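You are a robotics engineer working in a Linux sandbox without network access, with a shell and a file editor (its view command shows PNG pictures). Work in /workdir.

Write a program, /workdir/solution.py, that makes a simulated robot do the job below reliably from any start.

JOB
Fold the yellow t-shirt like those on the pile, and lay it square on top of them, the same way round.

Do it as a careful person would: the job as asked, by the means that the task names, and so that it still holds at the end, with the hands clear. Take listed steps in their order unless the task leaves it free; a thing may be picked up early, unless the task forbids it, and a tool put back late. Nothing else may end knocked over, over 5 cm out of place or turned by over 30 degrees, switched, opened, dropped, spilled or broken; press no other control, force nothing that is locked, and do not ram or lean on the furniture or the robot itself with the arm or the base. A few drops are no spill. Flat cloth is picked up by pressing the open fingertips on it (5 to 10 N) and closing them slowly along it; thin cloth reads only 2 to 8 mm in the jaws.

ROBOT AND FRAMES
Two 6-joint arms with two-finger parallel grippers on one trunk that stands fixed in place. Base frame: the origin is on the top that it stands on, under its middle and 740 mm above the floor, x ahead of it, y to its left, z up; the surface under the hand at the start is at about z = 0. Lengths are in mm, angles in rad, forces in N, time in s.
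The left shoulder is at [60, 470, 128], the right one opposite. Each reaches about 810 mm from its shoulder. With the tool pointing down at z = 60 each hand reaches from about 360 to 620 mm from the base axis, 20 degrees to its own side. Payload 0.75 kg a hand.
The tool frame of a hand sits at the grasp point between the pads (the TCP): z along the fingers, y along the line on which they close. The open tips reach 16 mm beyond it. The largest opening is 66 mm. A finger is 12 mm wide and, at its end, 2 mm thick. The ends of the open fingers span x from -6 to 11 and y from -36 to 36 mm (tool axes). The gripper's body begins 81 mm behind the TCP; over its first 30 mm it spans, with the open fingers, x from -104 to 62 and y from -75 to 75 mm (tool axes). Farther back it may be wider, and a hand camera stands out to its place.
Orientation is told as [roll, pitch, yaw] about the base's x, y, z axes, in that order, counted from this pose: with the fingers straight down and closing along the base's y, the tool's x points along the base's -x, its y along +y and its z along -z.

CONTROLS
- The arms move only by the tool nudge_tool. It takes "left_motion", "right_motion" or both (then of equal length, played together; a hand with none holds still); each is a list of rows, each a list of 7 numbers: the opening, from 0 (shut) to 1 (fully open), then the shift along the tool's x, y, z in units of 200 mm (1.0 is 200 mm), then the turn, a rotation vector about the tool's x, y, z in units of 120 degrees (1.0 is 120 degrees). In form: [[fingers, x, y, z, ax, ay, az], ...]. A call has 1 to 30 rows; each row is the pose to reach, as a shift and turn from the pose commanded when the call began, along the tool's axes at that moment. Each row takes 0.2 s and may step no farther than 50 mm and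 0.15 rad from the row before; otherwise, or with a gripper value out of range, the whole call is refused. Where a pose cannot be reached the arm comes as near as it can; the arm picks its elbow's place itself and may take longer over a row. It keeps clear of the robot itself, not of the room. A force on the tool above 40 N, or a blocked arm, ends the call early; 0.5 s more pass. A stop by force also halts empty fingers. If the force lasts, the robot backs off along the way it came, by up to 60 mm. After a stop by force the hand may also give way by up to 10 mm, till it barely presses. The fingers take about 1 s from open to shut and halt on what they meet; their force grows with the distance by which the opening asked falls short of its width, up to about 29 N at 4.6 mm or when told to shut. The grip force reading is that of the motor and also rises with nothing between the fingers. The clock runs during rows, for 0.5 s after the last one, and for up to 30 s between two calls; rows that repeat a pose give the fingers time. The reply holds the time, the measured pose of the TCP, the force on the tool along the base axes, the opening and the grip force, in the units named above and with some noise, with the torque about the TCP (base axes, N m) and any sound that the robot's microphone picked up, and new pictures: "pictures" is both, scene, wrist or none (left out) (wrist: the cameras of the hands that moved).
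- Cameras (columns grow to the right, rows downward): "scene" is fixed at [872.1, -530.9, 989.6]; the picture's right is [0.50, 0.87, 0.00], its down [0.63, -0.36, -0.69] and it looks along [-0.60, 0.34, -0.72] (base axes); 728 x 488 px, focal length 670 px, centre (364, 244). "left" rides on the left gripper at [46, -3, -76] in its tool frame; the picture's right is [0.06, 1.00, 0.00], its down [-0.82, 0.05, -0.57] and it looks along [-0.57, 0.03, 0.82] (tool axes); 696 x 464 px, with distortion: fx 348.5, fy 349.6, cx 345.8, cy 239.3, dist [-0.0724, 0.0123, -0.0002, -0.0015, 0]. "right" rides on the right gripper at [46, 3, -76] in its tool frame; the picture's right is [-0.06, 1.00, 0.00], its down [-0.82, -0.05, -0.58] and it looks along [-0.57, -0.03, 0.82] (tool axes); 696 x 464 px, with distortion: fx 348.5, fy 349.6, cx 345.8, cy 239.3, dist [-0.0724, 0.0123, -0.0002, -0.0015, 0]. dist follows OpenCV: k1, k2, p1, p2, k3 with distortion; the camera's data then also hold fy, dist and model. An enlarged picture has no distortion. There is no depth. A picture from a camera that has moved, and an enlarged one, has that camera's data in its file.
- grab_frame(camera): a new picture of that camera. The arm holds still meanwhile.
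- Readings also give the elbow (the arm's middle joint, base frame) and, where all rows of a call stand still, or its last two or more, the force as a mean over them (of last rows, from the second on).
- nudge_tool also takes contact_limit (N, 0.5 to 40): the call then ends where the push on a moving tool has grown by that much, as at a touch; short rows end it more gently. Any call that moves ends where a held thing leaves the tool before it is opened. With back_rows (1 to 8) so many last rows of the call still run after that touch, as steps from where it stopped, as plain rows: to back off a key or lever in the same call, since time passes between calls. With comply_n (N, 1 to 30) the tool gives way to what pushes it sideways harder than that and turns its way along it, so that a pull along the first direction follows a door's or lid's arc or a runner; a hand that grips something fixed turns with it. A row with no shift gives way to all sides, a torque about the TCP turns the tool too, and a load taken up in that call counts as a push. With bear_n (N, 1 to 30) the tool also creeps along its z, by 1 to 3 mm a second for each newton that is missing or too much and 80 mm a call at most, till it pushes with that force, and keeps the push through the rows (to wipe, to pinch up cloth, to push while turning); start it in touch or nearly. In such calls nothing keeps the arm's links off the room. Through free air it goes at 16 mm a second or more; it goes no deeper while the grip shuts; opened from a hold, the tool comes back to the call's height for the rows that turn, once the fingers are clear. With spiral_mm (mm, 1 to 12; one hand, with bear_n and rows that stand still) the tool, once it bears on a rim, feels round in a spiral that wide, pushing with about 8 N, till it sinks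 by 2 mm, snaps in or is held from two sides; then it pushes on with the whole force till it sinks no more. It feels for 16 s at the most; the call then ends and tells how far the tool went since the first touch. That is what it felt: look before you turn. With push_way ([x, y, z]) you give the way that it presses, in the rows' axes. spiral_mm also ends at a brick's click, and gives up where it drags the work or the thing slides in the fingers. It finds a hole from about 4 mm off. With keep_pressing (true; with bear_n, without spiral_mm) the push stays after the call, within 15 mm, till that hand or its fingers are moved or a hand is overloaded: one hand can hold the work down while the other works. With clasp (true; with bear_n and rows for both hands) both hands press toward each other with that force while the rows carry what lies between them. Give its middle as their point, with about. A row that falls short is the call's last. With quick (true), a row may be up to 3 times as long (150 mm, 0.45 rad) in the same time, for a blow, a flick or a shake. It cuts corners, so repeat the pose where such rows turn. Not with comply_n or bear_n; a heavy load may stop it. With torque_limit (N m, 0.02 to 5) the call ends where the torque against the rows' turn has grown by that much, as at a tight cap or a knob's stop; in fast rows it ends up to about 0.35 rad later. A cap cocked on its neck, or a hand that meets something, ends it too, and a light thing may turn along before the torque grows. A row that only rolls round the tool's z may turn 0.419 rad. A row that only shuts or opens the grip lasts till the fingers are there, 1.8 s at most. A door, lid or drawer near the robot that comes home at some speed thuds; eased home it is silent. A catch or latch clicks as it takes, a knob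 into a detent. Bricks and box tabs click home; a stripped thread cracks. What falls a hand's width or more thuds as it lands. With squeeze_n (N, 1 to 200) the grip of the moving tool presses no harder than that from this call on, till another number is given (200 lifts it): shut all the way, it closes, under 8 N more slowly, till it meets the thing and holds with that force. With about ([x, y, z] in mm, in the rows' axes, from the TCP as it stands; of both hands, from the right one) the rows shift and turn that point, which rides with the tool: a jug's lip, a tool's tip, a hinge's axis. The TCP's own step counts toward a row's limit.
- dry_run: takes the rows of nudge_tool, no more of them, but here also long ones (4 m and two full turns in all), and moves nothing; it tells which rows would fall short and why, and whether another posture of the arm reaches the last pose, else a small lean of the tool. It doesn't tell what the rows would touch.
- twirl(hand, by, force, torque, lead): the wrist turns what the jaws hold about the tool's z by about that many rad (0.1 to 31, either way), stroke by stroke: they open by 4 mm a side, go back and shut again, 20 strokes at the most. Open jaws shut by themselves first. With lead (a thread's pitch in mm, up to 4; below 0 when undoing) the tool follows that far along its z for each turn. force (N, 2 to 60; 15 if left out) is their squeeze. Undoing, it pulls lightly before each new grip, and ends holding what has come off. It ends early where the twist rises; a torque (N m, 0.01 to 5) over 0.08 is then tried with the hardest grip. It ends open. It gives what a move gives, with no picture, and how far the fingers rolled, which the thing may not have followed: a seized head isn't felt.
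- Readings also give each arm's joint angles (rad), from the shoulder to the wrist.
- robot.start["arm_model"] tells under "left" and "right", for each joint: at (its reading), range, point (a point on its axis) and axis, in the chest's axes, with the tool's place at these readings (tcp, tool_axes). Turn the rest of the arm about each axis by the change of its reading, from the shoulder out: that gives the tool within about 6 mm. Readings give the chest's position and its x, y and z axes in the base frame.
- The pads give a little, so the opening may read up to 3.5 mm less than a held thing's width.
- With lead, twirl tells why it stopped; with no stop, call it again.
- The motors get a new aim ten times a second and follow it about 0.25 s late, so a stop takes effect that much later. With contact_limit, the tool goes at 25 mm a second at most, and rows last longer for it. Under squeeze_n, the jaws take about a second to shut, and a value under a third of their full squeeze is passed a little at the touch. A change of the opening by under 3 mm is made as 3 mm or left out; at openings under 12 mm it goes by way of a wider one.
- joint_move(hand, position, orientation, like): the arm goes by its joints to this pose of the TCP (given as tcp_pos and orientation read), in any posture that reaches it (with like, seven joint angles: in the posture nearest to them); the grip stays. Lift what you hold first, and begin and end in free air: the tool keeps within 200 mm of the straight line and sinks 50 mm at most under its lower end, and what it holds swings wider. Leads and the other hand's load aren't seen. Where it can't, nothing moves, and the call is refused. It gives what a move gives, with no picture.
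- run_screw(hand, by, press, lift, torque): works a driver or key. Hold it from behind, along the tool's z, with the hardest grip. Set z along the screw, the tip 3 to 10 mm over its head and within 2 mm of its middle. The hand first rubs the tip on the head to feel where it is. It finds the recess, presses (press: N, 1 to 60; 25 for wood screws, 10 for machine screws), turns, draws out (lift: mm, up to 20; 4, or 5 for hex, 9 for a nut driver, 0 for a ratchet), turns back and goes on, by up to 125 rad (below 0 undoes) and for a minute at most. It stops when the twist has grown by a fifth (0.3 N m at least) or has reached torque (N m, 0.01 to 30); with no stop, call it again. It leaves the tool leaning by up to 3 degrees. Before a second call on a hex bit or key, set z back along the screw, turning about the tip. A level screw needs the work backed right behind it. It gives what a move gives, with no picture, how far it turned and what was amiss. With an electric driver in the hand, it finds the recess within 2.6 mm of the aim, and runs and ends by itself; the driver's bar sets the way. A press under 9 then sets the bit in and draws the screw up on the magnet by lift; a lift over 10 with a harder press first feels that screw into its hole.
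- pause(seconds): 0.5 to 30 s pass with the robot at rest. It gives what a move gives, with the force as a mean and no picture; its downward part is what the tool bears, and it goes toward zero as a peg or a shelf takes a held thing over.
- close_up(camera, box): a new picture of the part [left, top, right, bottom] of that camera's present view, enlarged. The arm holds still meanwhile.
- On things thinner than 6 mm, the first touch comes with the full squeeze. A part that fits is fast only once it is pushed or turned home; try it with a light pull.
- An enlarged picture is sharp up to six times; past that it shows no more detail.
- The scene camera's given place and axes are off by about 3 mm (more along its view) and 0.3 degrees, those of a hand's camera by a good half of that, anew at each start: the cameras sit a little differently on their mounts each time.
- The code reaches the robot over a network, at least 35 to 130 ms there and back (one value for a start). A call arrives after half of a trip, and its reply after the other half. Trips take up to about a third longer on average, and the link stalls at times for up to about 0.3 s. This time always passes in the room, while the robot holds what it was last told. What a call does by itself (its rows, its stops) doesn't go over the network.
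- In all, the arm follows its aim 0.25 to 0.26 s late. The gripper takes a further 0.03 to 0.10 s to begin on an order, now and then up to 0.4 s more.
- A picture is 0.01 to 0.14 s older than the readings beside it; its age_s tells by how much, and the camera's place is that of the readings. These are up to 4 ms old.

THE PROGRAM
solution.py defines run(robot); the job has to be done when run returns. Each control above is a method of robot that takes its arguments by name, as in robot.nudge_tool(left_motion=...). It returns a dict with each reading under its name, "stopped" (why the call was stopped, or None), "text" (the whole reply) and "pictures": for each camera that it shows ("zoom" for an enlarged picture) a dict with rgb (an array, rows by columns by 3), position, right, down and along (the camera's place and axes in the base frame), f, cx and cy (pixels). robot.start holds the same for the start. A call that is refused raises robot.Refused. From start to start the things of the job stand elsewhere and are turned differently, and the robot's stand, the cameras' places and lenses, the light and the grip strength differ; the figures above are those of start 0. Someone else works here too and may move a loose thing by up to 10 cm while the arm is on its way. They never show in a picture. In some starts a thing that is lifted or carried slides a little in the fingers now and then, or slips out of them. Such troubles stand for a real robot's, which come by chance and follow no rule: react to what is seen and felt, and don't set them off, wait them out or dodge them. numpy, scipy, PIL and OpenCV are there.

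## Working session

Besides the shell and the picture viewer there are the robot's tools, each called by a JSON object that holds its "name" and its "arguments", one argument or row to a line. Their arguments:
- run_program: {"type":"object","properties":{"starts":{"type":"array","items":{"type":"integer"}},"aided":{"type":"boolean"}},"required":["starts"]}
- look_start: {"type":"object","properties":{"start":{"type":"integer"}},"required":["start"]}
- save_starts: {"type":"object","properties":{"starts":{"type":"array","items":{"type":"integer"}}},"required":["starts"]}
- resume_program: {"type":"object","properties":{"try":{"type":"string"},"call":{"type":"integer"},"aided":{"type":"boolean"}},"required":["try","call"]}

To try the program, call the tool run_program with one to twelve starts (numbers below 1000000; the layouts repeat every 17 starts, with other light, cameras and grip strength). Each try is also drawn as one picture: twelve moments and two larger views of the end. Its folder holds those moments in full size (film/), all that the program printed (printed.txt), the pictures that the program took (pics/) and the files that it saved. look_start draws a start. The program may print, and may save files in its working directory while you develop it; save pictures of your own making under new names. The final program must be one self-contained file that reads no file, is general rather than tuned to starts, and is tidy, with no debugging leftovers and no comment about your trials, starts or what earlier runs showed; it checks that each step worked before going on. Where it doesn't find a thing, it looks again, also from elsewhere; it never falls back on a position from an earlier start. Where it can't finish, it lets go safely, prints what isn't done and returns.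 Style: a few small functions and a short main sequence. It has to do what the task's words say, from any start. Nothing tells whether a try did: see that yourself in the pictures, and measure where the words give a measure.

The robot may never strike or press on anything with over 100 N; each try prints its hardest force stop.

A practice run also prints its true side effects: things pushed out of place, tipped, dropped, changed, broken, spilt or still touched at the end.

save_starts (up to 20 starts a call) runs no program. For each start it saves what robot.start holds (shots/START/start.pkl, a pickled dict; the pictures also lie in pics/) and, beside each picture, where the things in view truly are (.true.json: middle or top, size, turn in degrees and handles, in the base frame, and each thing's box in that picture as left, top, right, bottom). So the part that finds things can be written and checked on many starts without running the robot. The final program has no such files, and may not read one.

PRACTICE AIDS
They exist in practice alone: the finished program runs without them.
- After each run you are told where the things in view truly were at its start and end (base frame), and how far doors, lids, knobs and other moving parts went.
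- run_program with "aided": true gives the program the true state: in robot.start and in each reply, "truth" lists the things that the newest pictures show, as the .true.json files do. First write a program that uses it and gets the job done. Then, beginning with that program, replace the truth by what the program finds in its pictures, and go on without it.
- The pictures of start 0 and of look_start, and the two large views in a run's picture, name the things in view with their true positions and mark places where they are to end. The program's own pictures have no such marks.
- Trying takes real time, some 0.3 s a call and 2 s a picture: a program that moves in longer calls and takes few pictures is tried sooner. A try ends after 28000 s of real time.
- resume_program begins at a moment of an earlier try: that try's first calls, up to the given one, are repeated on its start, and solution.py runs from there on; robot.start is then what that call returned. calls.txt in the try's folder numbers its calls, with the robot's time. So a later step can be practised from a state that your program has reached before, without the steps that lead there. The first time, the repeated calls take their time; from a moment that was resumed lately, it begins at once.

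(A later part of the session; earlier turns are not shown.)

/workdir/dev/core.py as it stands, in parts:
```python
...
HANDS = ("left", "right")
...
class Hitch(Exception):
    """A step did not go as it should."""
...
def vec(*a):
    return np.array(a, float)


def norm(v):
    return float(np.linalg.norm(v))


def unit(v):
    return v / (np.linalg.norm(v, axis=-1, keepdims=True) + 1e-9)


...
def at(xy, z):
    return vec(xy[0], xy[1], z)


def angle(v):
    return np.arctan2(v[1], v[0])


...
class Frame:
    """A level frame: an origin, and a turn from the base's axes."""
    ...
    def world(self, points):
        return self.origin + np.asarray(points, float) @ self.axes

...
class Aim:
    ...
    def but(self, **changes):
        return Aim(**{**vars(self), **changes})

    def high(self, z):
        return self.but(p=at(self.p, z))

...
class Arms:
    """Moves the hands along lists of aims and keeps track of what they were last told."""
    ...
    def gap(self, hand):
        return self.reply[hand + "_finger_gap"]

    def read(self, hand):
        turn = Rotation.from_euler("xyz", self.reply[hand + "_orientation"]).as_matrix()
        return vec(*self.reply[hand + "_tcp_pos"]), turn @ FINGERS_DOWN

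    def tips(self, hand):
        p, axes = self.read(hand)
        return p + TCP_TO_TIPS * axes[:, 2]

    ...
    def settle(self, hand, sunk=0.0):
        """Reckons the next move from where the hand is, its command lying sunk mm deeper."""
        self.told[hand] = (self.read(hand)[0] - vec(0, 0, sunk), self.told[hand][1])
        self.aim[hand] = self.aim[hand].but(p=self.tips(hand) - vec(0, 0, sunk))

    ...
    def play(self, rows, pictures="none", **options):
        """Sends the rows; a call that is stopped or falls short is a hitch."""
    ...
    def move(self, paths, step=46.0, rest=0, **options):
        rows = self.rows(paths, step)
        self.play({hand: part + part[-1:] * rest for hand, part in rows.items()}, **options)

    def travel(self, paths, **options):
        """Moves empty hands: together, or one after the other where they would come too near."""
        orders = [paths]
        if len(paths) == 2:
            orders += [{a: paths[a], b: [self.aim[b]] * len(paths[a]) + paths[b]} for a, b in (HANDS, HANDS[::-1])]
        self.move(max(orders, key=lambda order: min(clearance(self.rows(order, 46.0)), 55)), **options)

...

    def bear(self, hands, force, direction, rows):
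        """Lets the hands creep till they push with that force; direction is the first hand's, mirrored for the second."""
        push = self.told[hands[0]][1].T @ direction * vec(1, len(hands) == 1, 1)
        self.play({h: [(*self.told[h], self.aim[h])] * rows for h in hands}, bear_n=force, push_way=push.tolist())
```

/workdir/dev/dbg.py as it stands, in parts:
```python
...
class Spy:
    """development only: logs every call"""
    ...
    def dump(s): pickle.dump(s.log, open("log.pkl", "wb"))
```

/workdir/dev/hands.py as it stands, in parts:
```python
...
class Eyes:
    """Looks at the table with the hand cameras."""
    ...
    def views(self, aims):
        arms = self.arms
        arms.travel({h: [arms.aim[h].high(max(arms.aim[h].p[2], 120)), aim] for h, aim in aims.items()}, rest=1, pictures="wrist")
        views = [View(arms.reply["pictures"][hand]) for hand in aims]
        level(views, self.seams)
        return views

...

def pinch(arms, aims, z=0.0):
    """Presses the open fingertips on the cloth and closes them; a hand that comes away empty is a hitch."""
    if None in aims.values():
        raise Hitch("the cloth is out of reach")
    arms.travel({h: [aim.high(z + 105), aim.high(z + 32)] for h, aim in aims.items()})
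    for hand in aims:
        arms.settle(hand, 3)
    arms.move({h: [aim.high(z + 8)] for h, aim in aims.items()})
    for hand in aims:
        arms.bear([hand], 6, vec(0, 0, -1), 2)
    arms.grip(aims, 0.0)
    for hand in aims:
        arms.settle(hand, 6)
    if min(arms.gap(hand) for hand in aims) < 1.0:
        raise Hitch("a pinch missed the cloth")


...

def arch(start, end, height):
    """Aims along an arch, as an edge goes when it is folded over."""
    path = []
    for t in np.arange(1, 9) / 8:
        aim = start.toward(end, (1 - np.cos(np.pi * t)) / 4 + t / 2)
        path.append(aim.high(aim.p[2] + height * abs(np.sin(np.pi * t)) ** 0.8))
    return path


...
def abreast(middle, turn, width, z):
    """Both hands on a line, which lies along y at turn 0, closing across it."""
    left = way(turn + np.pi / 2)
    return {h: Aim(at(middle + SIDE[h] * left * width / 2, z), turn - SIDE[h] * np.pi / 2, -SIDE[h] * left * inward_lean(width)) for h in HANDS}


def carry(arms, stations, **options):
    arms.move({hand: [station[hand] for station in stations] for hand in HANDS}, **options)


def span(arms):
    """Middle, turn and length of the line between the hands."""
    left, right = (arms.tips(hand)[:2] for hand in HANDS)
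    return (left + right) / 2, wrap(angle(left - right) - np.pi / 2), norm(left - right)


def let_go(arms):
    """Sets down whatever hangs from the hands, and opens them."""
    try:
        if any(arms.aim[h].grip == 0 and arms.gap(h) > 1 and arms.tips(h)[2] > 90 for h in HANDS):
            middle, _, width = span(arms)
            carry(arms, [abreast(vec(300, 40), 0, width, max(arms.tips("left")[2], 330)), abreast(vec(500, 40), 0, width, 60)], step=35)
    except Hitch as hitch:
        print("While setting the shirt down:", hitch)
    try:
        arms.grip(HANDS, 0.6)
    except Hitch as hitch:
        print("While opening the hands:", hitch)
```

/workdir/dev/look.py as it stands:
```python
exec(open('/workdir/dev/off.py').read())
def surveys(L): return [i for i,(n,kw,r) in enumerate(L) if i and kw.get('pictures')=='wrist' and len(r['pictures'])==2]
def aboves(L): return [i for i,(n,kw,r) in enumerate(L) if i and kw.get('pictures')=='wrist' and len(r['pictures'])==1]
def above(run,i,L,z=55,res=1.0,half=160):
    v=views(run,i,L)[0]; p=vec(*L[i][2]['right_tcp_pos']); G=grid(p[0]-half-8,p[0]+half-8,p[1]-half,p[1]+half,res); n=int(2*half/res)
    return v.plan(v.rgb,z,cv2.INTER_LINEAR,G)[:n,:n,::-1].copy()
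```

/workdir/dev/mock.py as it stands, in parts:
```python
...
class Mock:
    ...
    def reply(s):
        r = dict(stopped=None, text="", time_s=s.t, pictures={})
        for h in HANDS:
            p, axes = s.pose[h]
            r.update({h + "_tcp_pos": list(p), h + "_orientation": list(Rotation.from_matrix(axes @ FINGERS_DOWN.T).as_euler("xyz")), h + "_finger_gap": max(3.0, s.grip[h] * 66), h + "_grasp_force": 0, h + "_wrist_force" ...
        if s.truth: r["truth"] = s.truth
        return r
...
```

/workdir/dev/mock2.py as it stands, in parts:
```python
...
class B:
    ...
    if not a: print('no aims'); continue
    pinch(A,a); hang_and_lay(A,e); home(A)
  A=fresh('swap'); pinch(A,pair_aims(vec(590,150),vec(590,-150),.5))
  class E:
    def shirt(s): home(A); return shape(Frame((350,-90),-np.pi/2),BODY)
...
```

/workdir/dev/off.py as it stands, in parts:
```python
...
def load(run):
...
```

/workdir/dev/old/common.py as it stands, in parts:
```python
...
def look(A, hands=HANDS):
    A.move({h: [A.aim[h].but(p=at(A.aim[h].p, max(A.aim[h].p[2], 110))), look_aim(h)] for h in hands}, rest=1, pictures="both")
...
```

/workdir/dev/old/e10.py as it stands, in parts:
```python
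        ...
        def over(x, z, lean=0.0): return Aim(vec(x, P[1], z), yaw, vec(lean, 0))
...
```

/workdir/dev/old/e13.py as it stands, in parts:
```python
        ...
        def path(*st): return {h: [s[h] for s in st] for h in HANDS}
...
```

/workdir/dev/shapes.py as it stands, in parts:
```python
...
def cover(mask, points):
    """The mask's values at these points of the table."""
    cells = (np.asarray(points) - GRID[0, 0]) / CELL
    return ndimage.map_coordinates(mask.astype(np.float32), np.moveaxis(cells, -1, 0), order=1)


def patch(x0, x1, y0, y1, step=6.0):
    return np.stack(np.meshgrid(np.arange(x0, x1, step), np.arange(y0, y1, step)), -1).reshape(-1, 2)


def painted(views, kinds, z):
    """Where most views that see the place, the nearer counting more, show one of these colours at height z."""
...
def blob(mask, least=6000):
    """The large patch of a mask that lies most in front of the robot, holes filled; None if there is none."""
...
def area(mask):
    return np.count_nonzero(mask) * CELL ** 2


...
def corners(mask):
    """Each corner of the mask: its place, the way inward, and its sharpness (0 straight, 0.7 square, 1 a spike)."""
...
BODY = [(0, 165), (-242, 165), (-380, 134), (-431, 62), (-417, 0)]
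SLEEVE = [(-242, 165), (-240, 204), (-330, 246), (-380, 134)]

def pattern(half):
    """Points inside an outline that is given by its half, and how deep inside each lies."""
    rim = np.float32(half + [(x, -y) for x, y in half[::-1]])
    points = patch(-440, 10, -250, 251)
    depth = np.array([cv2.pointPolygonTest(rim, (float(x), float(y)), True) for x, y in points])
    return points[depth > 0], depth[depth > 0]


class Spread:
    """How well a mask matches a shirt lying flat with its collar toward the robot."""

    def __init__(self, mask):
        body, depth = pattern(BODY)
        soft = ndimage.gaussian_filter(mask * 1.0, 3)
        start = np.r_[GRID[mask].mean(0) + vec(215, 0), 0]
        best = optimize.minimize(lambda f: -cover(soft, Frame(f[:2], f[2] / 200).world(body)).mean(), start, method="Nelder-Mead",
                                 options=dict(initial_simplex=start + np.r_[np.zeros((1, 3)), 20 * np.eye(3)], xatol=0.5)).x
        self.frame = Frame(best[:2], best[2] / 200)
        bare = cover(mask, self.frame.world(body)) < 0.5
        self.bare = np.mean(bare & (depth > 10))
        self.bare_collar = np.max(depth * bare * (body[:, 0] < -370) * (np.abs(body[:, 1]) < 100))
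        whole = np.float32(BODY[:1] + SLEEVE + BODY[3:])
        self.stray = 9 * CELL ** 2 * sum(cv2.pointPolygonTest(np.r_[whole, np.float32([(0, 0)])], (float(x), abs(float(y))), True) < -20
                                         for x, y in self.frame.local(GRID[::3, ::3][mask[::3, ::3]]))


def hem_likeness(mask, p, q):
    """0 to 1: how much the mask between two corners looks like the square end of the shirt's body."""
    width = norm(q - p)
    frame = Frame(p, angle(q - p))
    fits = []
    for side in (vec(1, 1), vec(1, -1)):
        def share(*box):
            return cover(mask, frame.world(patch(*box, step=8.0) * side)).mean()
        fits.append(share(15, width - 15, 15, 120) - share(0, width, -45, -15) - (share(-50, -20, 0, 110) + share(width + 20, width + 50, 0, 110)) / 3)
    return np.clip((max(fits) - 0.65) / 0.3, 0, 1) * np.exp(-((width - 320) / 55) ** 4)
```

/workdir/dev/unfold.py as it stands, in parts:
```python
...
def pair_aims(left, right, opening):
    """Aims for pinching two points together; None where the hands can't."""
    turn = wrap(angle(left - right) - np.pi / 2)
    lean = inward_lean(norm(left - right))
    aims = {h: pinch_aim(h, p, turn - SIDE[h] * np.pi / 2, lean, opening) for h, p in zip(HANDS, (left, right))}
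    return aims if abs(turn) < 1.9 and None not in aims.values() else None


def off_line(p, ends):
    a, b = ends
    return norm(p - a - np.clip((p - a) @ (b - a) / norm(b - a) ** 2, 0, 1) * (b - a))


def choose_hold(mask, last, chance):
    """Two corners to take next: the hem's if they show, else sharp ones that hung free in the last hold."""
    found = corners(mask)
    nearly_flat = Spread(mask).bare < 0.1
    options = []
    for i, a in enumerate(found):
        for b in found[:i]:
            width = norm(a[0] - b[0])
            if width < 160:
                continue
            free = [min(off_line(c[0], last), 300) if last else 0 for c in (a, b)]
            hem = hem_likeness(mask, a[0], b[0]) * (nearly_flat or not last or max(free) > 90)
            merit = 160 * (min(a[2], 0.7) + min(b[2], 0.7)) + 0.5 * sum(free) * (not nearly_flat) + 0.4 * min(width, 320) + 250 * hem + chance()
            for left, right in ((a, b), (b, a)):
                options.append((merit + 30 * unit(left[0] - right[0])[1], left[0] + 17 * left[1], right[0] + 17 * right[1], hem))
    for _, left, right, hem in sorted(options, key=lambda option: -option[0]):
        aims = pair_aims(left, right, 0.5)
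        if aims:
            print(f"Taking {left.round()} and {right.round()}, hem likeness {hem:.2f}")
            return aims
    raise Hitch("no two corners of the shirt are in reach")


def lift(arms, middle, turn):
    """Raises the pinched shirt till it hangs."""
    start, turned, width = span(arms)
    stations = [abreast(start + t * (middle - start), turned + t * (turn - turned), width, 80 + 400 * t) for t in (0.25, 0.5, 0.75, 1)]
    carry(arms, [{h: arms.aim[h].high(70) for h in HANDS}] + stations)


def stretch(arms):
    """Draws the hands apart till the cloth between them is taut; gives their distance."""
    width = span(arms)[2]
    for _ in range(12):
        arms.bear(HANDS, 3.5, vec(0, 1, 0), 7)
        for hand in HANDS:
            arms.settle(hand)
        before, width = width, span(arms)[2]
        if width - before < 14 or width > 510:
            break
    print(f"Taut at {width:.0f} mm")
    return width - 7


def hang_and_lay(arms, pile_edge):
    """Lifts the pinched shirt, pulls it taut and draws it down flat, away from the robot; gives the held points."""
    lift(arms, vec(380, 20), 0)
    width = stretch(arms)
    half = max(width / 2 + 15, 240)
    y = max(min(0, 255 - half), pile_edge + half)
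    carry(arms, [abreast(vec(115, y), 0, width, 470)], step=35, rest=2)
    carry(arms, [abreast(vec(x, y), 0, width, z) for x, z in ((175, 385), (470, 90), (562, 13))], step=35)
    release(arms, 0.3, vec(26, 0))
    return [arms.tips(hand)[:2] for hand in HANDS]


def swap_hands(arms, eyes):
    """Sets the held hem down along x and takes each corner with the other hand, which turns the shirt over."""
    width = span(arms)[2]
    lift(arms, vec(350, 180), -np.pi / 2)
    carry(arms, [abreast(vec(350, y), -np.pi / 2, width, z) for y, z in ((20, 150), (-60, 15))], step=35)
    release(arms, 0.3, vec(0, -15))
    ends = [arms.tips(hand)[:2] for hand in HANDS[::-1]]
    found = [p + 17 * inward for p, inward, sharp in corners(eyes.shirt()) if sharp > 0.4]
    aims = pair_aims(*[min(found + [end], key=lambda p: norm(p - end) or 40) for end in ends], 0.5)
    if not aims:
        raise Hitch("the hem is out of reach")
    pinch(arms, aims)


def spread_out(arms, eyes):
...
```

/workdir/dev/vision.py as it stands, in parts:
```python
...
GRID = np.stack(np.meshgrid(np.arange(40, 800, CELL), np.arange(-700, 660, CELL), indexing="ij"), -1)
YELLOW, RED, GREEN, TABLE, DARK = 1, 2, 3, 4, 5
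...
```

View /tmp/m.png

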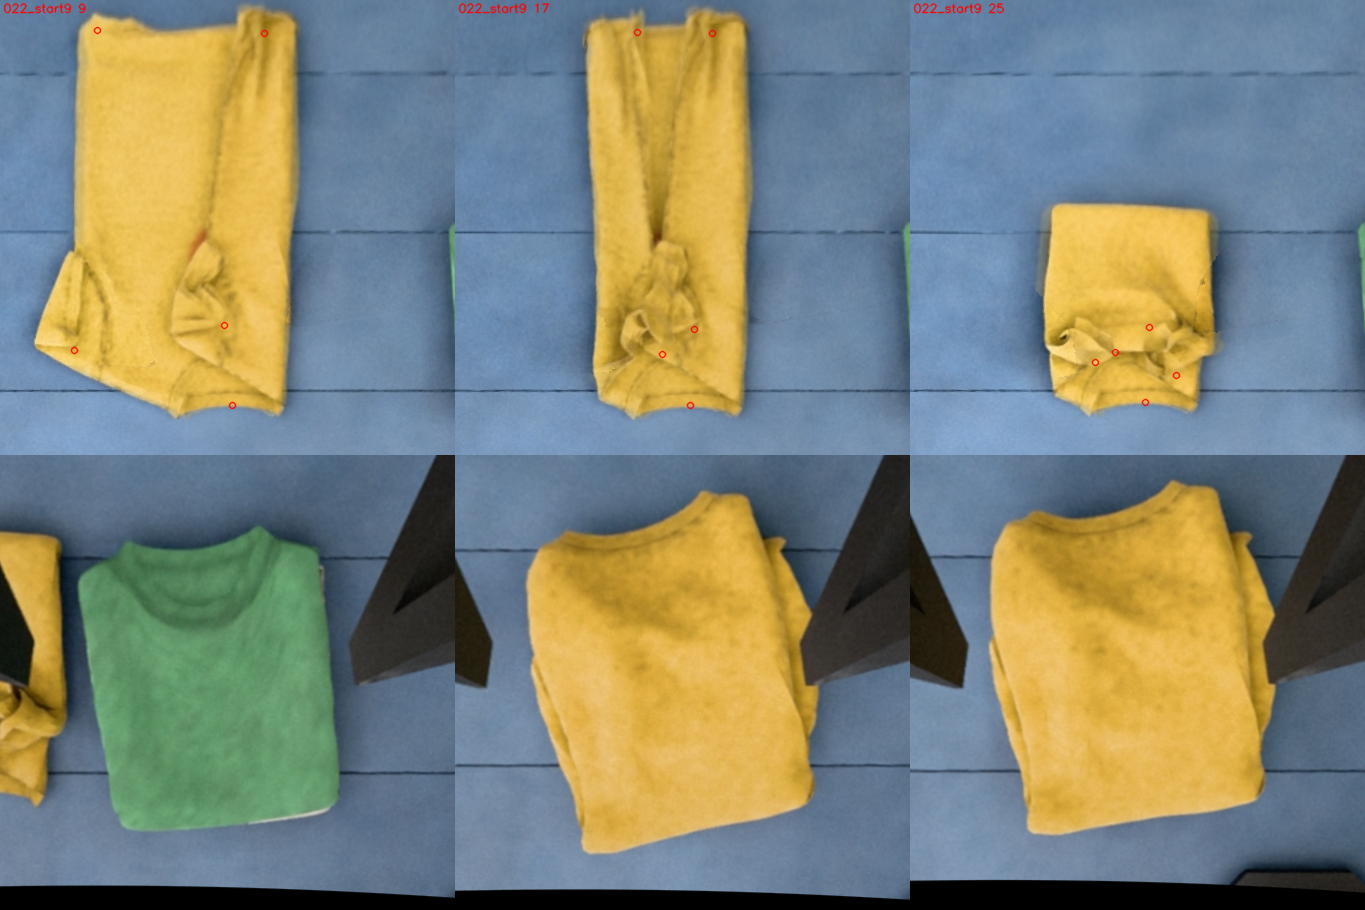

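```bash
cd /workdir/dev
cat > /tmp/a.py <<'E'
exec(open('/workdir/dev/look.py').read())
for d in sorted(glob.glob('/workdir/runs/023_start*')):
    run=os.path.basename(d); L=load(run); last={}; out=[]
    for i,(n,kw,r) in enumerate(L):
        for t in r.get('truth',[]):
            c=np.array(t.get('centre',t.get('top',[0,0,0])))[:2]; k=t['name']
            if 'yellow' in k and i>8: continue
            if k in last and norm(c-last[k])>12: out.append((k[:14],i,last[k].tolist(),c.tolist()))
            last[k]=c
    print(run,out)
print([t for t in L[0][2]['truth']])
E
python3 /tmp/a.py; grep -h -i "slid\|slip\|left the tool" ../runs/023*/log.txt | cut -c1-250 | head; cat ../runs/023_start8/printed.txt | head
```

```text
023_start0 [('yellow t-shirt', 7, [261.0, -155.0], [387.0, 40.0])]
023_start1 []
023_start10 [('yellow t-shirt', 7, [294.0, -108.0], [385.0, 36.0])]
023_start11 []
023_start12 []
023_start2 [('yellow t-shirt', 7, [311.0, -148.0], [383.0, 4.0])]
023_start3 [('yellow t-shirt', 7, [285.0, -8.0], [384.0, 26.0]), ('folded white t', 132, [320.0, -343.0], [322.0, -241.0]), ('folded green t', 132, [321.0, -335.0], [321.0, -236.0])]
023_start4 [('yellow t-shirt', 7, [267.0, -49.0], [381.0, 0.0])]
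023_start5 []
023_start6 []
023_start7 [('yellow t-shirt', 7, [310.0, -47.0], [386.0, 27.0])]
023_start8 []
[{'name': 'yellow t-shirt', 'centre': [348.0, -79.0, 22.0], 'corners': [[449.0, -32.0, 11.0], [276.0, 28.0, 5.0], [242.0, -113.0, 15.0], [366.0, -172.0, 17.0]], 'top_z': 65.0, 'own_corners': [[302.0, -110.0, 3.0], [351.0, -72.0, 2.0], [390.0, -135.0, 1.0], [287.0, 28.0, 2.0]], 'lies_open': 0.22, 'neck': [388.0, -37.0, 2.0]}, {'name': 'folded green t-shirt', 'centre': [371.0, -485.0, 31.0], 'size': [189.0, 229.0, 21.0], 'yaw': -89.0, 'tilt': 0, 'foot_top_z': [21.0, 42.0]}, {'name': 'folded white t-shirt', 'centre': [370.0, -493.0, 10.0], 'size': [189.0, 229.0, 21.0], 'yaw': -91.0, 'tilt': 0, 'foot_top_z': [-2.0, 22.0]}]
50 nudge t=132.3 w=813 | l19 [333, 188, 251] F[-1, 1, -2] g3.6/5 | r19 [331, -191, 252] F[-1, -1, -1] g0.0/26 !! stopped in row 10 (right hand): the held thing left the tool; the commanded pose is now the measured one
## Trying again: stopped in row 10 (right hand): the held thing left the tool; the commanded pose is now the measured one
```

```bash
cd /workdir/dev; python3 - <<'E'
import re
def sub(f,a,b):
    s=open(f).read(); assert s.count(a)==1,(f,a,s.count(a)); open(f,'w').write(s.replace(a,b))
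def between(f,a,b,new):
    s=open(f).read(); i=s.index(a); j=s.index(b,i) if b else len(s); open(f,'w').write(s[:i]+new+s[j:])
between('core.py','    def bear(',None,'''    def bear(self, hands, force, direction, rows, shut=0):
        """Lets the hands creep till they push with that force; direction is the first hand's, mirrored for the second."""
        push = self.told[hands[0]][1].T @ direction * vec(1, len(hands) == 1, 1)
        self.play({h: [(*self.told[h], aim) for aim in [self.aim[h]] * rows + [self.aim[h].but(grip=0.0)] * shut] for h in hands},
                  bear_n=force, push_way=push.tolist())

    def holds(self, hand):
        return self.aim[hand].grip == 0 and self.gap(hand) > 1.0
''')
between('hands.py','def pinch(','def arch(','''def nip(arms, hand, aim, z):
    """Presses the open fingertips on the cloth and closes them; tells whether they hold any."""
    arms.settle(hand, 3)
    arms.move({hand: [aim.high(z + 7)]})
    arms.bear([hand], 7, vec(0, 0, -1), 7, shut=2)
    arms.settle(hand, 6)
    return arms.holds(hand)


def pinch(arms, aims, middle, z=0.0):
    """Takes the cloth with each hand; one that comes away empty tries again, nearer to the cloth's middle."""
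    if None in aims.values():
        raise Hitch("the cloth is out of reach")
    arms.travel({h: [aim.high(z + 105), aim.high(z + 32)] for h, aim in aims.items()})
    for hand, aim in aims.items():
        for tries_left in (2, 1, 0):
            if nip(arms, hand, aim, z):
                break
            print("miss", hand)
            if not tries_left:
                raise Hitch("a pinch missed the cloth")
            aim = aim.but(p=aim.p + at(11 * unit(middle - aim.p[:2]), 0))
            arms.move({hand: [arms.aim[hand].high(z + 35), aim.high(z + 35)]}, rest=3)


def check_hold(arms):
    if not all(arms.holds(hand) for hand in HANDS):
        raise Hitch("the cloth slipped from a hand")


def release(arms, onward, wipe):
    """Opens both hands and draws them off that way, which lays over what they had pinched up."""
    check_hold(arms)
    arms.grip(HANDS, 0.3)
    arms.move({h: [arms.aim[h].but(p=arms.aim[h].p + at(onward * far, up), grip=grip)
                   for far, up, grip in ((wipe, 2, 0.3), (wipe + 14, 22, 0.7), (wipe + 16, 60, 0.8))] for h in HANDS}, step=15)


''')
between('hands.py','def let_go(',None,'''def let_go(arms):
    """Sets down whatever hangs from the hands, and opens them."""
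    try:
        if any(arms.holds(h) and arms.tips(h)[2] > 90 for h in HANDS):
            width = np.clip(span(arms)[2], 200, 330)
            carry(arms, [abreast(vec(x, 50), 0, width, z) for x, z in ((300, max(arms.tips("left")[2], 330)), (480, 50))], step=35)
    except Hitch as hitch:
        print("While setting the shirt down:", hitch)
    try:
        arms.grip(HANDS, 0.9)
        arms.move({h: [arms.aim[h].high(max(arms.aim[h].p[2], 120))] for h in HANDS}, step=25)
    except Hitch as hitch:
        print("While opening the hands:", hitch)
''')
between('shapes.py','def pattern(',None,'''def pattern(half):
    """Points round an outline that is given by its half, and how deep inside it each lies; the hem's end is left out."""
    rim = np.float32(half + [(x, -y) for x, y in half[::-1]])
    points = patch(-470, -40, -282, 283)
    return points, np.array([cv2.pointPolygonTest(rim, (float(x), float(y)), True) for x, y in points])


class Spread:
    """How well a mask matches a shirt lying flat with its collar toward the robot."""

    def __init__(self, mask):
        (points, depth), sleeved = pattern(BODY), pattern(BODY[:1] + SLEEVE + BODY[3:])[1]
        inside, around = points[depth > 0], points[(sleeved < 0) & (sleeved > -30)]
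        soft = ndimage.gaussian_filter(mask * 1.0, 3)

        def misfit(f):
            frame = Frame(f[:2], f[2] / 200)
            return cover(soft, frame.world(around)).sum() - cover(soft, frame.world(inside)).sum()

        start = np.r_[GRID[mask].mean(0) + vec(215, 0), 0]
        best = optimize.minimize(misfit, start, method="Nelder-Mead",
                                 options=dict(initial_simplex=start + np.r_[np.zeros((1, 3)), 20 * np.eye(3)], xatol=0.5)).x
        self.frame = Frame(best[:2], best[2] / 200)
        covered = cover(mask, self.frame.world(points)) > 0.5
        self.bare = np.mean(~covered[depth > 10])
        self.stray = np.mean(covered[sleeved < -20])
        self.bare_collar = np.max(depth * ~covered * (points[:, 0] < -370) * (np.abs(points[:, 1]) < 100))
        self.short = 6 * np.mean([np.sum(cover(mask, self.frame.world(patch(-90, 0, y, y + 1))) < 0.5) for y in (-90, -30, 30, 90)])


def hem_likeness(mask, p, q):
    """0 to 1: how much the mask to the left of the line from p to q looks like the square end of the shirt's body."""
    width = norm(q - p)
    frame = Frame(p, angle(q - p))

    def share(*box):
        return cover(mask, frame.world(patch(*box, step=8.0))).mean()

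    fit = share(15, width - 15, 15, 120) - share(0, width, -45, -15) - (share(-50, -20, 0, 110) + share(width + 20, width + 50, 0, 110)) / 3
    return np.clip((fit - 0.65) / 0.3, 0, 1) * np.exp(-((width - 320) / 55) ** 4)
''')
E
cat > /tmp/a.py <<'E'
exec(open('/workdir/dev/look.py').read())
import pickle
M={}
for d in sorted(glob.glob('/workdir/runs/023_start*')):
    run=os.path.basename(d); L=load(run); o=[]
    for i in surveys(L):
        vs=views(run,i,L); m=blob(painted(vs,(YELLOW,RED),4)); red=area(painted(vs,(RED,),4)&m); s=Spread(m); M[run,i]=(m,red)
        if s.bare<.13: o.append(f"{i}:{s.bare:.3f},{s.stray:.3f},{s.bare_collar:.0f},{s.short:.0f},A{area(m)/1000:.0f},r{red/1000:.1f}")
    print(run[9:],' '.join(o))
pickle.dump(M,open('/workdir/dev/masks023.pkl','wb'))
E
python3 /tmp/a.py
```

```text
0 33:0.064,0.103,53,32,A137,r3.1 60:0.002,0.000,18,4,A131,r4.2 86:0.003,0.000,18,3,A130,r0.0 99:0.003,0.000,18,4,A132,r0.0 112:0.000,0.000,6,2,A132,r0.0
1 39:0.058,0.127,53,26,A140,r3.3 65:0.000,0.000,8,10,A132,r4.4 90:0.003,0.000,19,27,A127,r0.0 103:0.009,0.000,18,32,A124,r0.0
10 32:0.048,0.151,51,38,A142,r3.5 59:0.000,0.000,6,0,A138,r4.4
11 41:0.066,0.067,53,30,A131,r2.8 64:0.080,0.087,53,40,A134,r0.0 73:0.080,0.090,53,40,A133,r0.0 87:0.083,0.008,53,39,A118,r2.4
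12 57:0.080,0.044,53,44,A124,r0.0 64:0.080,0.046,53,42,A124,r0.0
2 18:0.060,0.007,36,42,A109,r3.3 52:0.064,0.066,41,44,A118,r3.9 59:0.068,0.066,41,45,A118,r3.8 66:0.067,0.066,41,45,A118,r4.0
3 32:0.055,0.174,31,36,A141,r3.4 59:0.000,0.000,10,12,A131,r4.3 66:0.000,0.000,8,15,A131,r4.2 91:0.006,0.000,25,24,A124,r0.0 104:0.003,0.000,8,4,A128,r0.0 112:0.118,0.000,20,8,A106,r0.0
4 33:0.063,0.008,30,39,A108,r0.0 46:0.092,0.066,53,40,A123,r3.0 55:0.095,0.082,53,40,A124,r3.0 69:0.001,0.000,13,0,A138,r0.0 77:0.099,0.000,17,0,A113,r0.0
5 43:0.130,0.000,41,57,A104,r0.0 50:0.130,0.000,41,58,A103,r0.0 63:0.105,0.009,53,16,A114,r4.1 78:0.125,0.081,41,57,A118,r0.0
6 46:0.061,0.088,53,33,A135,r3.2 73:0.000,0.000,6,0,A136,r4.3 80:0.000,0.000,6,0,A136,r4.2
7 32:0.056,0.131,53,24,A142,r4.1 59:0.001,0.000,13,15,A129,r4.7 84:0.000,0.000,11,18,A129,r0.0 97:0.002,0.000,18,16,A129,r0.0 104:0.002,0.000,15,21,A128,r0.0
8 38:0.077,0.089,53,34,A133,r3.0
```

```bash
cd /workdir/dev; python3 - <<'E'
def between(f,a,b,new):
    s=open(f).read(); i=s.index(a); j=s.index(b,i) if b else len(s); open(f,'w').write(s[:i]+new+s[j:])
between('unfold.py','def choose_hold(','def lift(','''def choose_hold(mask, eyes, last, chance):
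    """Two corners to take next: the hem's if they show, else sharp ones that hung free in the last hold.

    Also tells whether the shirt, held so, would come down face up."""
    found = [c for c in corners(mask) if c[0][1] > eyes.pile_edge + 10 or c[0][0] < 190 or c[0][0] > 510]
    opened, inset = area(mask) > 110000, 17 if area(mask) > 50000 else 26
    options = []
    for left, right in ((a, b) for a in found for b in found if norm(a[0] - b[0]) > 160):
        free = [min(off_line(c[0], last), 300) if last else 0 for c in (left, right)]
        keeps, flips = hem_likeness(mask, right[0], left[0]), hem_likeness(mask, left[0], right[0])
        hem = max(keeps, flips) * (opened or not last or max(free) > 90)
        face_up = hem > 0.6 and (opened or eyes.print_shows) and eyes.print_shows == (keeps > flips)
        merit = (160 * (min(left[2], 0.7) + min(right[2], 0.7)) + 0.4 * min(norm(left[0] - right[0]), 320) + 30 * unit(left[0] - right[0])[1]
                 + (0.2 if opened else 0.5) * sum(free) + 300 * hem - 70 * face_up + chance())
        options.append((merit, left[0] + inset * left[1], right[0] + inset * right[1], face_up, hem))
    for _, left, right, face_up, hem in sorted(options, key=lambda option: -option[0]):
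        aims = pair_aims(left, right, 0.5)
        if aims:
            print(f"Taking {left.round()} and {right.round()}, hem likeness {hem:.2f}{'U' * int(face_up)}")
            return aims, face_up
    raise Hitch("no two corners of the shirt are in reach")


''')
between('unfold.py','def lift(','def stretch(','''def lift(arms, middle, turn):
    """Raises the pinched shirt till it hangs."""
    start, turned, width = span(arms)
    stations = [abreast(start + t * (middle - start), turned + t * (turn - turned), width, 80 + 400 * t) for t in (0.25, 0.5, 0.75, 1)]
    carry(arms, [{h: arms.aim[h].high(70) for h in HANDS}] + stations)


''')
between('unfold.py','def stretch(',None,'''def stretch(arms):
    """Draws the hands apart till the cloth between them is taut; gives their distance."""
    width = span(arms)[2]
    for _ in range(12):
        check_hold(arms)
        arms.bear(HANDS, 3.5, vec(0, 1, 0), 7)
        for hand in HANDS:
            arms.settle(hand)
        before, width = width, span(arms)[2]
        if width - before < 14 or width > 470:
            break
    print(f"Taut at {width:.0f} mm")
    return width - 7


def hang_and_lay(arms, pile_edge):
    """Lifts the pinched shirt, pulls it taut and draws it down flat, away from the robot; gives the held points."""
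    lift(arms, vec(380, 20), 0)
    width = stretch(arms)
    half = max(width / 2 + 15, 240)
    y = max(min(55, 240 - width / 2), pile_edge + half)
    carry(arms, [abreast(vec(115, y), 0, width, 470)], step=35, rest=2)
    carry(arms, [abreast(vec(x, y), 0, width, z) for x, z in ((175, 385), (470, 90), (562, 12))], step=35)
    held = [arms.tips(hand)[:2] for hand in HANDS]
    release(arms, vec(1, 0), 26)
    return held


def swap_hands(arms, eyes):
    """Sets the held hem down along x and takes each corner with the other hand, which turns the shirt over."""
    width = span(arms)[2]
    lift(arms, vec(350, 180), -np.pi / 2)
    carry(arms, [abreast(vec(350, y), -np.pi / 2, width, z) for y, z in ((20, 150), (-60, 14))], step=35)
    ends = [arms.tips(hand)[:2] for hand in HANDS[::-1]]
    release(arms, vec(0, -1), 22)
    mask = eyes.shirt()
    found = [p + 17 * inward for p, inward, sharp in corners(mask) if sharp > 0.4]
    aims = pair_aims(*[min(found + [end], key=lambda p: norm(p - end) or 40) for end in ends], 0.5)
    if not aims:
        raise Hitch("the hem is out of reach")
    pinch(arms, aims, GRID[mask].mean(0))


def spread_out(arms, eyes):
    """Works the shirt flat, face down, its collar toward the robot; gives its mask and frame."""
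    last, misses, dice = None, 0, np.random.default_rng(int(arms.reply["time_s"] * 10))
    for _ in range(ROUNDS):
        try:
            mask = eyes.shirt()
            spread = Spread(mask)
            print(f"bare {spread.bare:.3f} collar {spread.bare_collar:.0f} stray {spread.stray:.2f} short {spread.short:.0f} print {eyes.print_shows}")
            if spread.bare < 0.012 and spread.stray < 0.01 and spread.bare_collar < 20 and spread.short < 22 and not eyes.print_shows:
                return mask, spread.frame
            aims, face_up = choose_hold(mask, eyes, last, lambda: dice.normal(0, 1 + 25 * misses))
            pinch(arms, aims, GRID[mask].mean(0))
            if face_up:
                swap_hands(arms, eyes)
            last, misses = hang_and_lay(arms, eyes.pile_edge), 0
        except Hitch as hitch:
            print("Trying again:", hitch)
            misses += 1
            let_go(arms)
    raise Hitch("the shirt would not lie flat")
''')
E
cat > f3.py <<'E'
ROUNDS = 7
def run(robot):
    S = Spy(robot); arms = Arms(S)
    try:
        eyes = Eyes(arms); print(eyes.seams)
        mask, frame = spread_out(arms, eyes); print("FLAT", S.n, frame.origin.round(), round(frame.turn, 2))
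    except Hitch as h: print("END", h)
    finally: S.dump()
E
cat > sum.sh <<'E'
#!/bin/bash
for d in $(ls -d /workdir/runs/$1_start* | sort -V); do echo -n "${d##*start}: "; grep "^##" $d/log.txt | sed 's/^## //; s/Taking.*likeness /h/; s/Taut at /T/; s/ mm//; s/bare 0\.\([0-9]*\) collar \([0-9]*\) stray 0\.\([0-9]*\) short \([0-9]*\) print \(.\).*/| \1,\2,\3,\4\5/; s/Trying again: /!/; s/miss left/mL/; s/miss right/mR/; s/  */ /g' | tail -n +2 | cut -c1-${W:-70} | tr '\n' ' '; echo; done
E
cat > /tmp/a.py <<'E'
exec(open('/workdir/dev/look.py').read())
for f in ('hands','unfold'): exec(open(f'/workdir/dev/{f}.py').read())
M=pickle.load(open('/workdir/dev/masks023.pkl','rb'))
class E: pile_edge=-300
for k in [('023_start%d'%s,1) for s in (0,1,2,3,4,5,6,7,8,10,11,12)]+[('023_start0',33),('023_start0',60),('023_start4',46),('023_start11',41),('023_start11',64),('023_start12',57),('023_start8',38),('023_start2',18),('023_start2',52)]:
    m,red=M[k]; E.print_shows=red>1200; print(k[0][9:],k[1],int(area(m)),GRID[m].mean(0).round(),end=' '); choose_hold(m,E,None if k[1]==1 else [vec(570,200),vec(570,-200)],lambda:0)
E
python3 /tmp/a.py; sed -i 's/pinch(A,a);/pinch(A,a,vec(300,0));/; s/pinch(A,pair_aims(vec(590,150),vec(590,-150),.5))/pinch(A,pair_aims(vec(590,150),vec(590,-150),.5),vec(300,0))/' mock2.py; python3 mock2.py u
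```

```text
0 1 32528 [ 258. -154.] Taking [318. -88.] and [ 209. -219.], hem likeness 0.00
1 1 33564 [348.  72.] Taking [399. 145.] and [303.   2.], hem likeness 0.00
2 1 32652 [ 307. -139.] Taking [258. -58.] and [ 380. -184.], hem likeness 0.00
3 1 32544 [282.  -1.] Taking [356.  52.] and [222. -58.], hem likeness 0.00
4 1 34220 [270. -42.] Taking [227.  49.] and [362. -29.], hem likeness 0.00
5 1 33120 [ 359. -113.] Taking [274. -64.] and [ 450. -121.], hem likeness 0.00
6 1 32080 [348.  53.] Taking [275. 118.] and [435.  16.], hem likeness 0.00
7 1 33180 [308. -40.] Taking [378.  17.] and [249. -99.], hem likeness 0.00
8 1 33880 [352. -75.] Taking [294.   8.] and [ 431. -114.], hem likeness 0.00
10 1 32716 [ 292. -104.] Taking [370. -57.] and [ 227. -153.], hem likeness 0.00
11 1 33264 [ 335. -165.] Taking [ 256. -108.] and [ 424. -182.], hem likeness 0.00
12 1 34300 [ 383. -157.] Taking [319. -81.] and [ 469. -196.], hem likeness 0.00
0 33 136964 [410.  -7.] Taking [ 326. -222.] and [ 588. -155.], hem likeness 0.95
0 60 131180 [398. -28.] Taking [579. 134.] and [ 609. -143.], hem likeness 0.97U
4 46 122744 [413. -12.] Taking [579. 134.] and [293. 172.], hem likeness 1.00
11 41 130572 [395.  -9.] Taking [ 310. -212.] and [ 566. -160.], hem likeness 0.85
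11 64 133796 [401.  -1.] Taking [575. 156.] and [287. 206.], hem likeness 1.00U
12 57 123500 [414.  -9.] Taking [564. 185.] and [ 593. -141.], hem likeness 0.94
8 38 132676 [408.  13.] Taking [ 317. -192.] and [ 568. -151.], hem likeness 0.71
2 18 109300 [415. -31.] Taking [262.  99.] and [ 250. -163.], hem likeness 0.88
2 52 117816 [422.  17.] Taking [259. 166.] and [ 258. -117.], hem likeness 1.00
-- hold (260, -70) (260, -220)
Taut at 150 mm
-- hold (380, 130) (330, 0)
Taut at 139 mm
-- hold (170, 150) (170, -150)
Taut at 300 mm
-- hold (200, -60) (490, -60)
Taut at 290 mm
-- hold (490, -40) (200, -60)
Taut at 291 mm
-- hold (590, 150) (590, -150)
Taut at 300 mm
-- hold (300, 280) (250, -220)
Taut at 502 mm
-- hold (200, 200) (400, 60)
Taut at 244 mm
-- swap
call 10 near 4 [445. -44. 180.] [ 198. -114.  182.]
Taut at 304 mm
```

```bash
cd /workdir/dev; cat mock.py
```

```text
"""offline kinematic stand-in: integrates rows, warns of limits and clearances"""
def hand_points(p, axes):
    pts = [vec(x, y, z) for x in (-25, 25) for y in (-75, -35, 0, 35, 75) for z in (-81, -111)]
    pts += [vec(x, y, z) for x in (-104, 62) for y in (-25, 0, 25) for z in (-81, -120)] + [vec(0, 0, z) for z in (16, -40, -200)]
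    return p + np.array(pts) @ axes.T
class Mock:
    class Refused(Exception): pass
    def __init__(s, start, truth=None):
        s.start = dict(start); s.truth = truth; s.pose = {}; s.grip = {}; s.t = 0; s.n = 0; s.q = {}
        if truth: s.start["truth"] = truth
        for h in HANDS:
            s.pose[h] = (vec(*start[h + "_tcp_pos"]), Rotation.from_euler("xyz", start[h + "_orientation"]).as_matrix() @ FINGERS_DOWN); s.grip[h] = 1.0
    def reply(s):
        r = dict(stopped=None, text="", time_s=s.t, pictures={})
        for h in HANDS:
            p, axes = s.pose[h]
            r.update({h + "_tcp_pos": list(p), h + "_orientation": list(Rotation.from_matrix(axes @ FINGERS_DOWN.T).as_euler("xyz")), h + "_finger_gap": max(3.0, s.grip[h] * 66), h + "_grasp_force": 0, h + "_wrist_force": [0, 0, 0], h + "_mean force": [0, 0, 0]})
        if s.truth: r["truth"] = s.truth
        return r
    def nudge_tool(s, **kw):
        s.n += 1; base = dict(s.pose); warn = {}
        for i in range(max(len(kw.get(h + "_motion", [])) for h in HANDS)):
            s.t += 0.2
            for h in HANDS:
                if h + "_motion" not in kw: continue
                row = kw[h + "_motion"][i]; p0, a0 = base[h]
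                p, axes = p0 + a0 @ vec(*row[1:4]) * 200, a0 @ rot(vec(*row[4:]) * np.radians(120))
                k = 3 if kw.get("quick") else 1
                if np.linalg.norm(p - s.pose[h][0]) > 50 * k or np.linalg.norm(rotvec(s.pose[h][1].T @ axes)) > 0.15 * k: warn.setdefault(h + " STEP", (i, p))
                s.pose[h] = p, axes; s.grip[h] = row[0]; q = joints(h, p + 16 * axes[:, 2], axes)
                if q is None: warn.setdefault(h + " span", (i, p)); continue
                for name, bad in (("q1", abs(q[0]) > 1.33), ("q2", not -1.8 < q[1] < 1.22), ("q5", q[4] > 2.2), ("q6", abs(q[5]) > 3.1),
                                  ("jump", h in s.q and np.abs(q - s.q[h]).max() > 0.6), ("low", hand_points(p, axes)[:-3, 2].min() < 12)):
                    if bad: warn.setdefault(f"{h} {name}", (i, p, np.round(q, 2).tolist()))
                s.q[h] = q
            a, b = (hand_points(*s.pose[h]) for h in HANDS)
            if np.linalg.norm(a[:, None] - b, axis=2).min() < 35: warn.setdefault("near", (i, s.pose["left"][0], s.pose["right"][0]))
        s.t += 0.6
        for k, v in warn.items(): print("call", s.n, k, *[np.round(x) if isinstance(x, np.ndarray) else x for x in v])
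        return s.reply()
```

```bash
cd /workdir/dev; ./b.sh core.py vision.py shapes.py hands.py unfold.py dbg.py f3.py
```

```text
built
```

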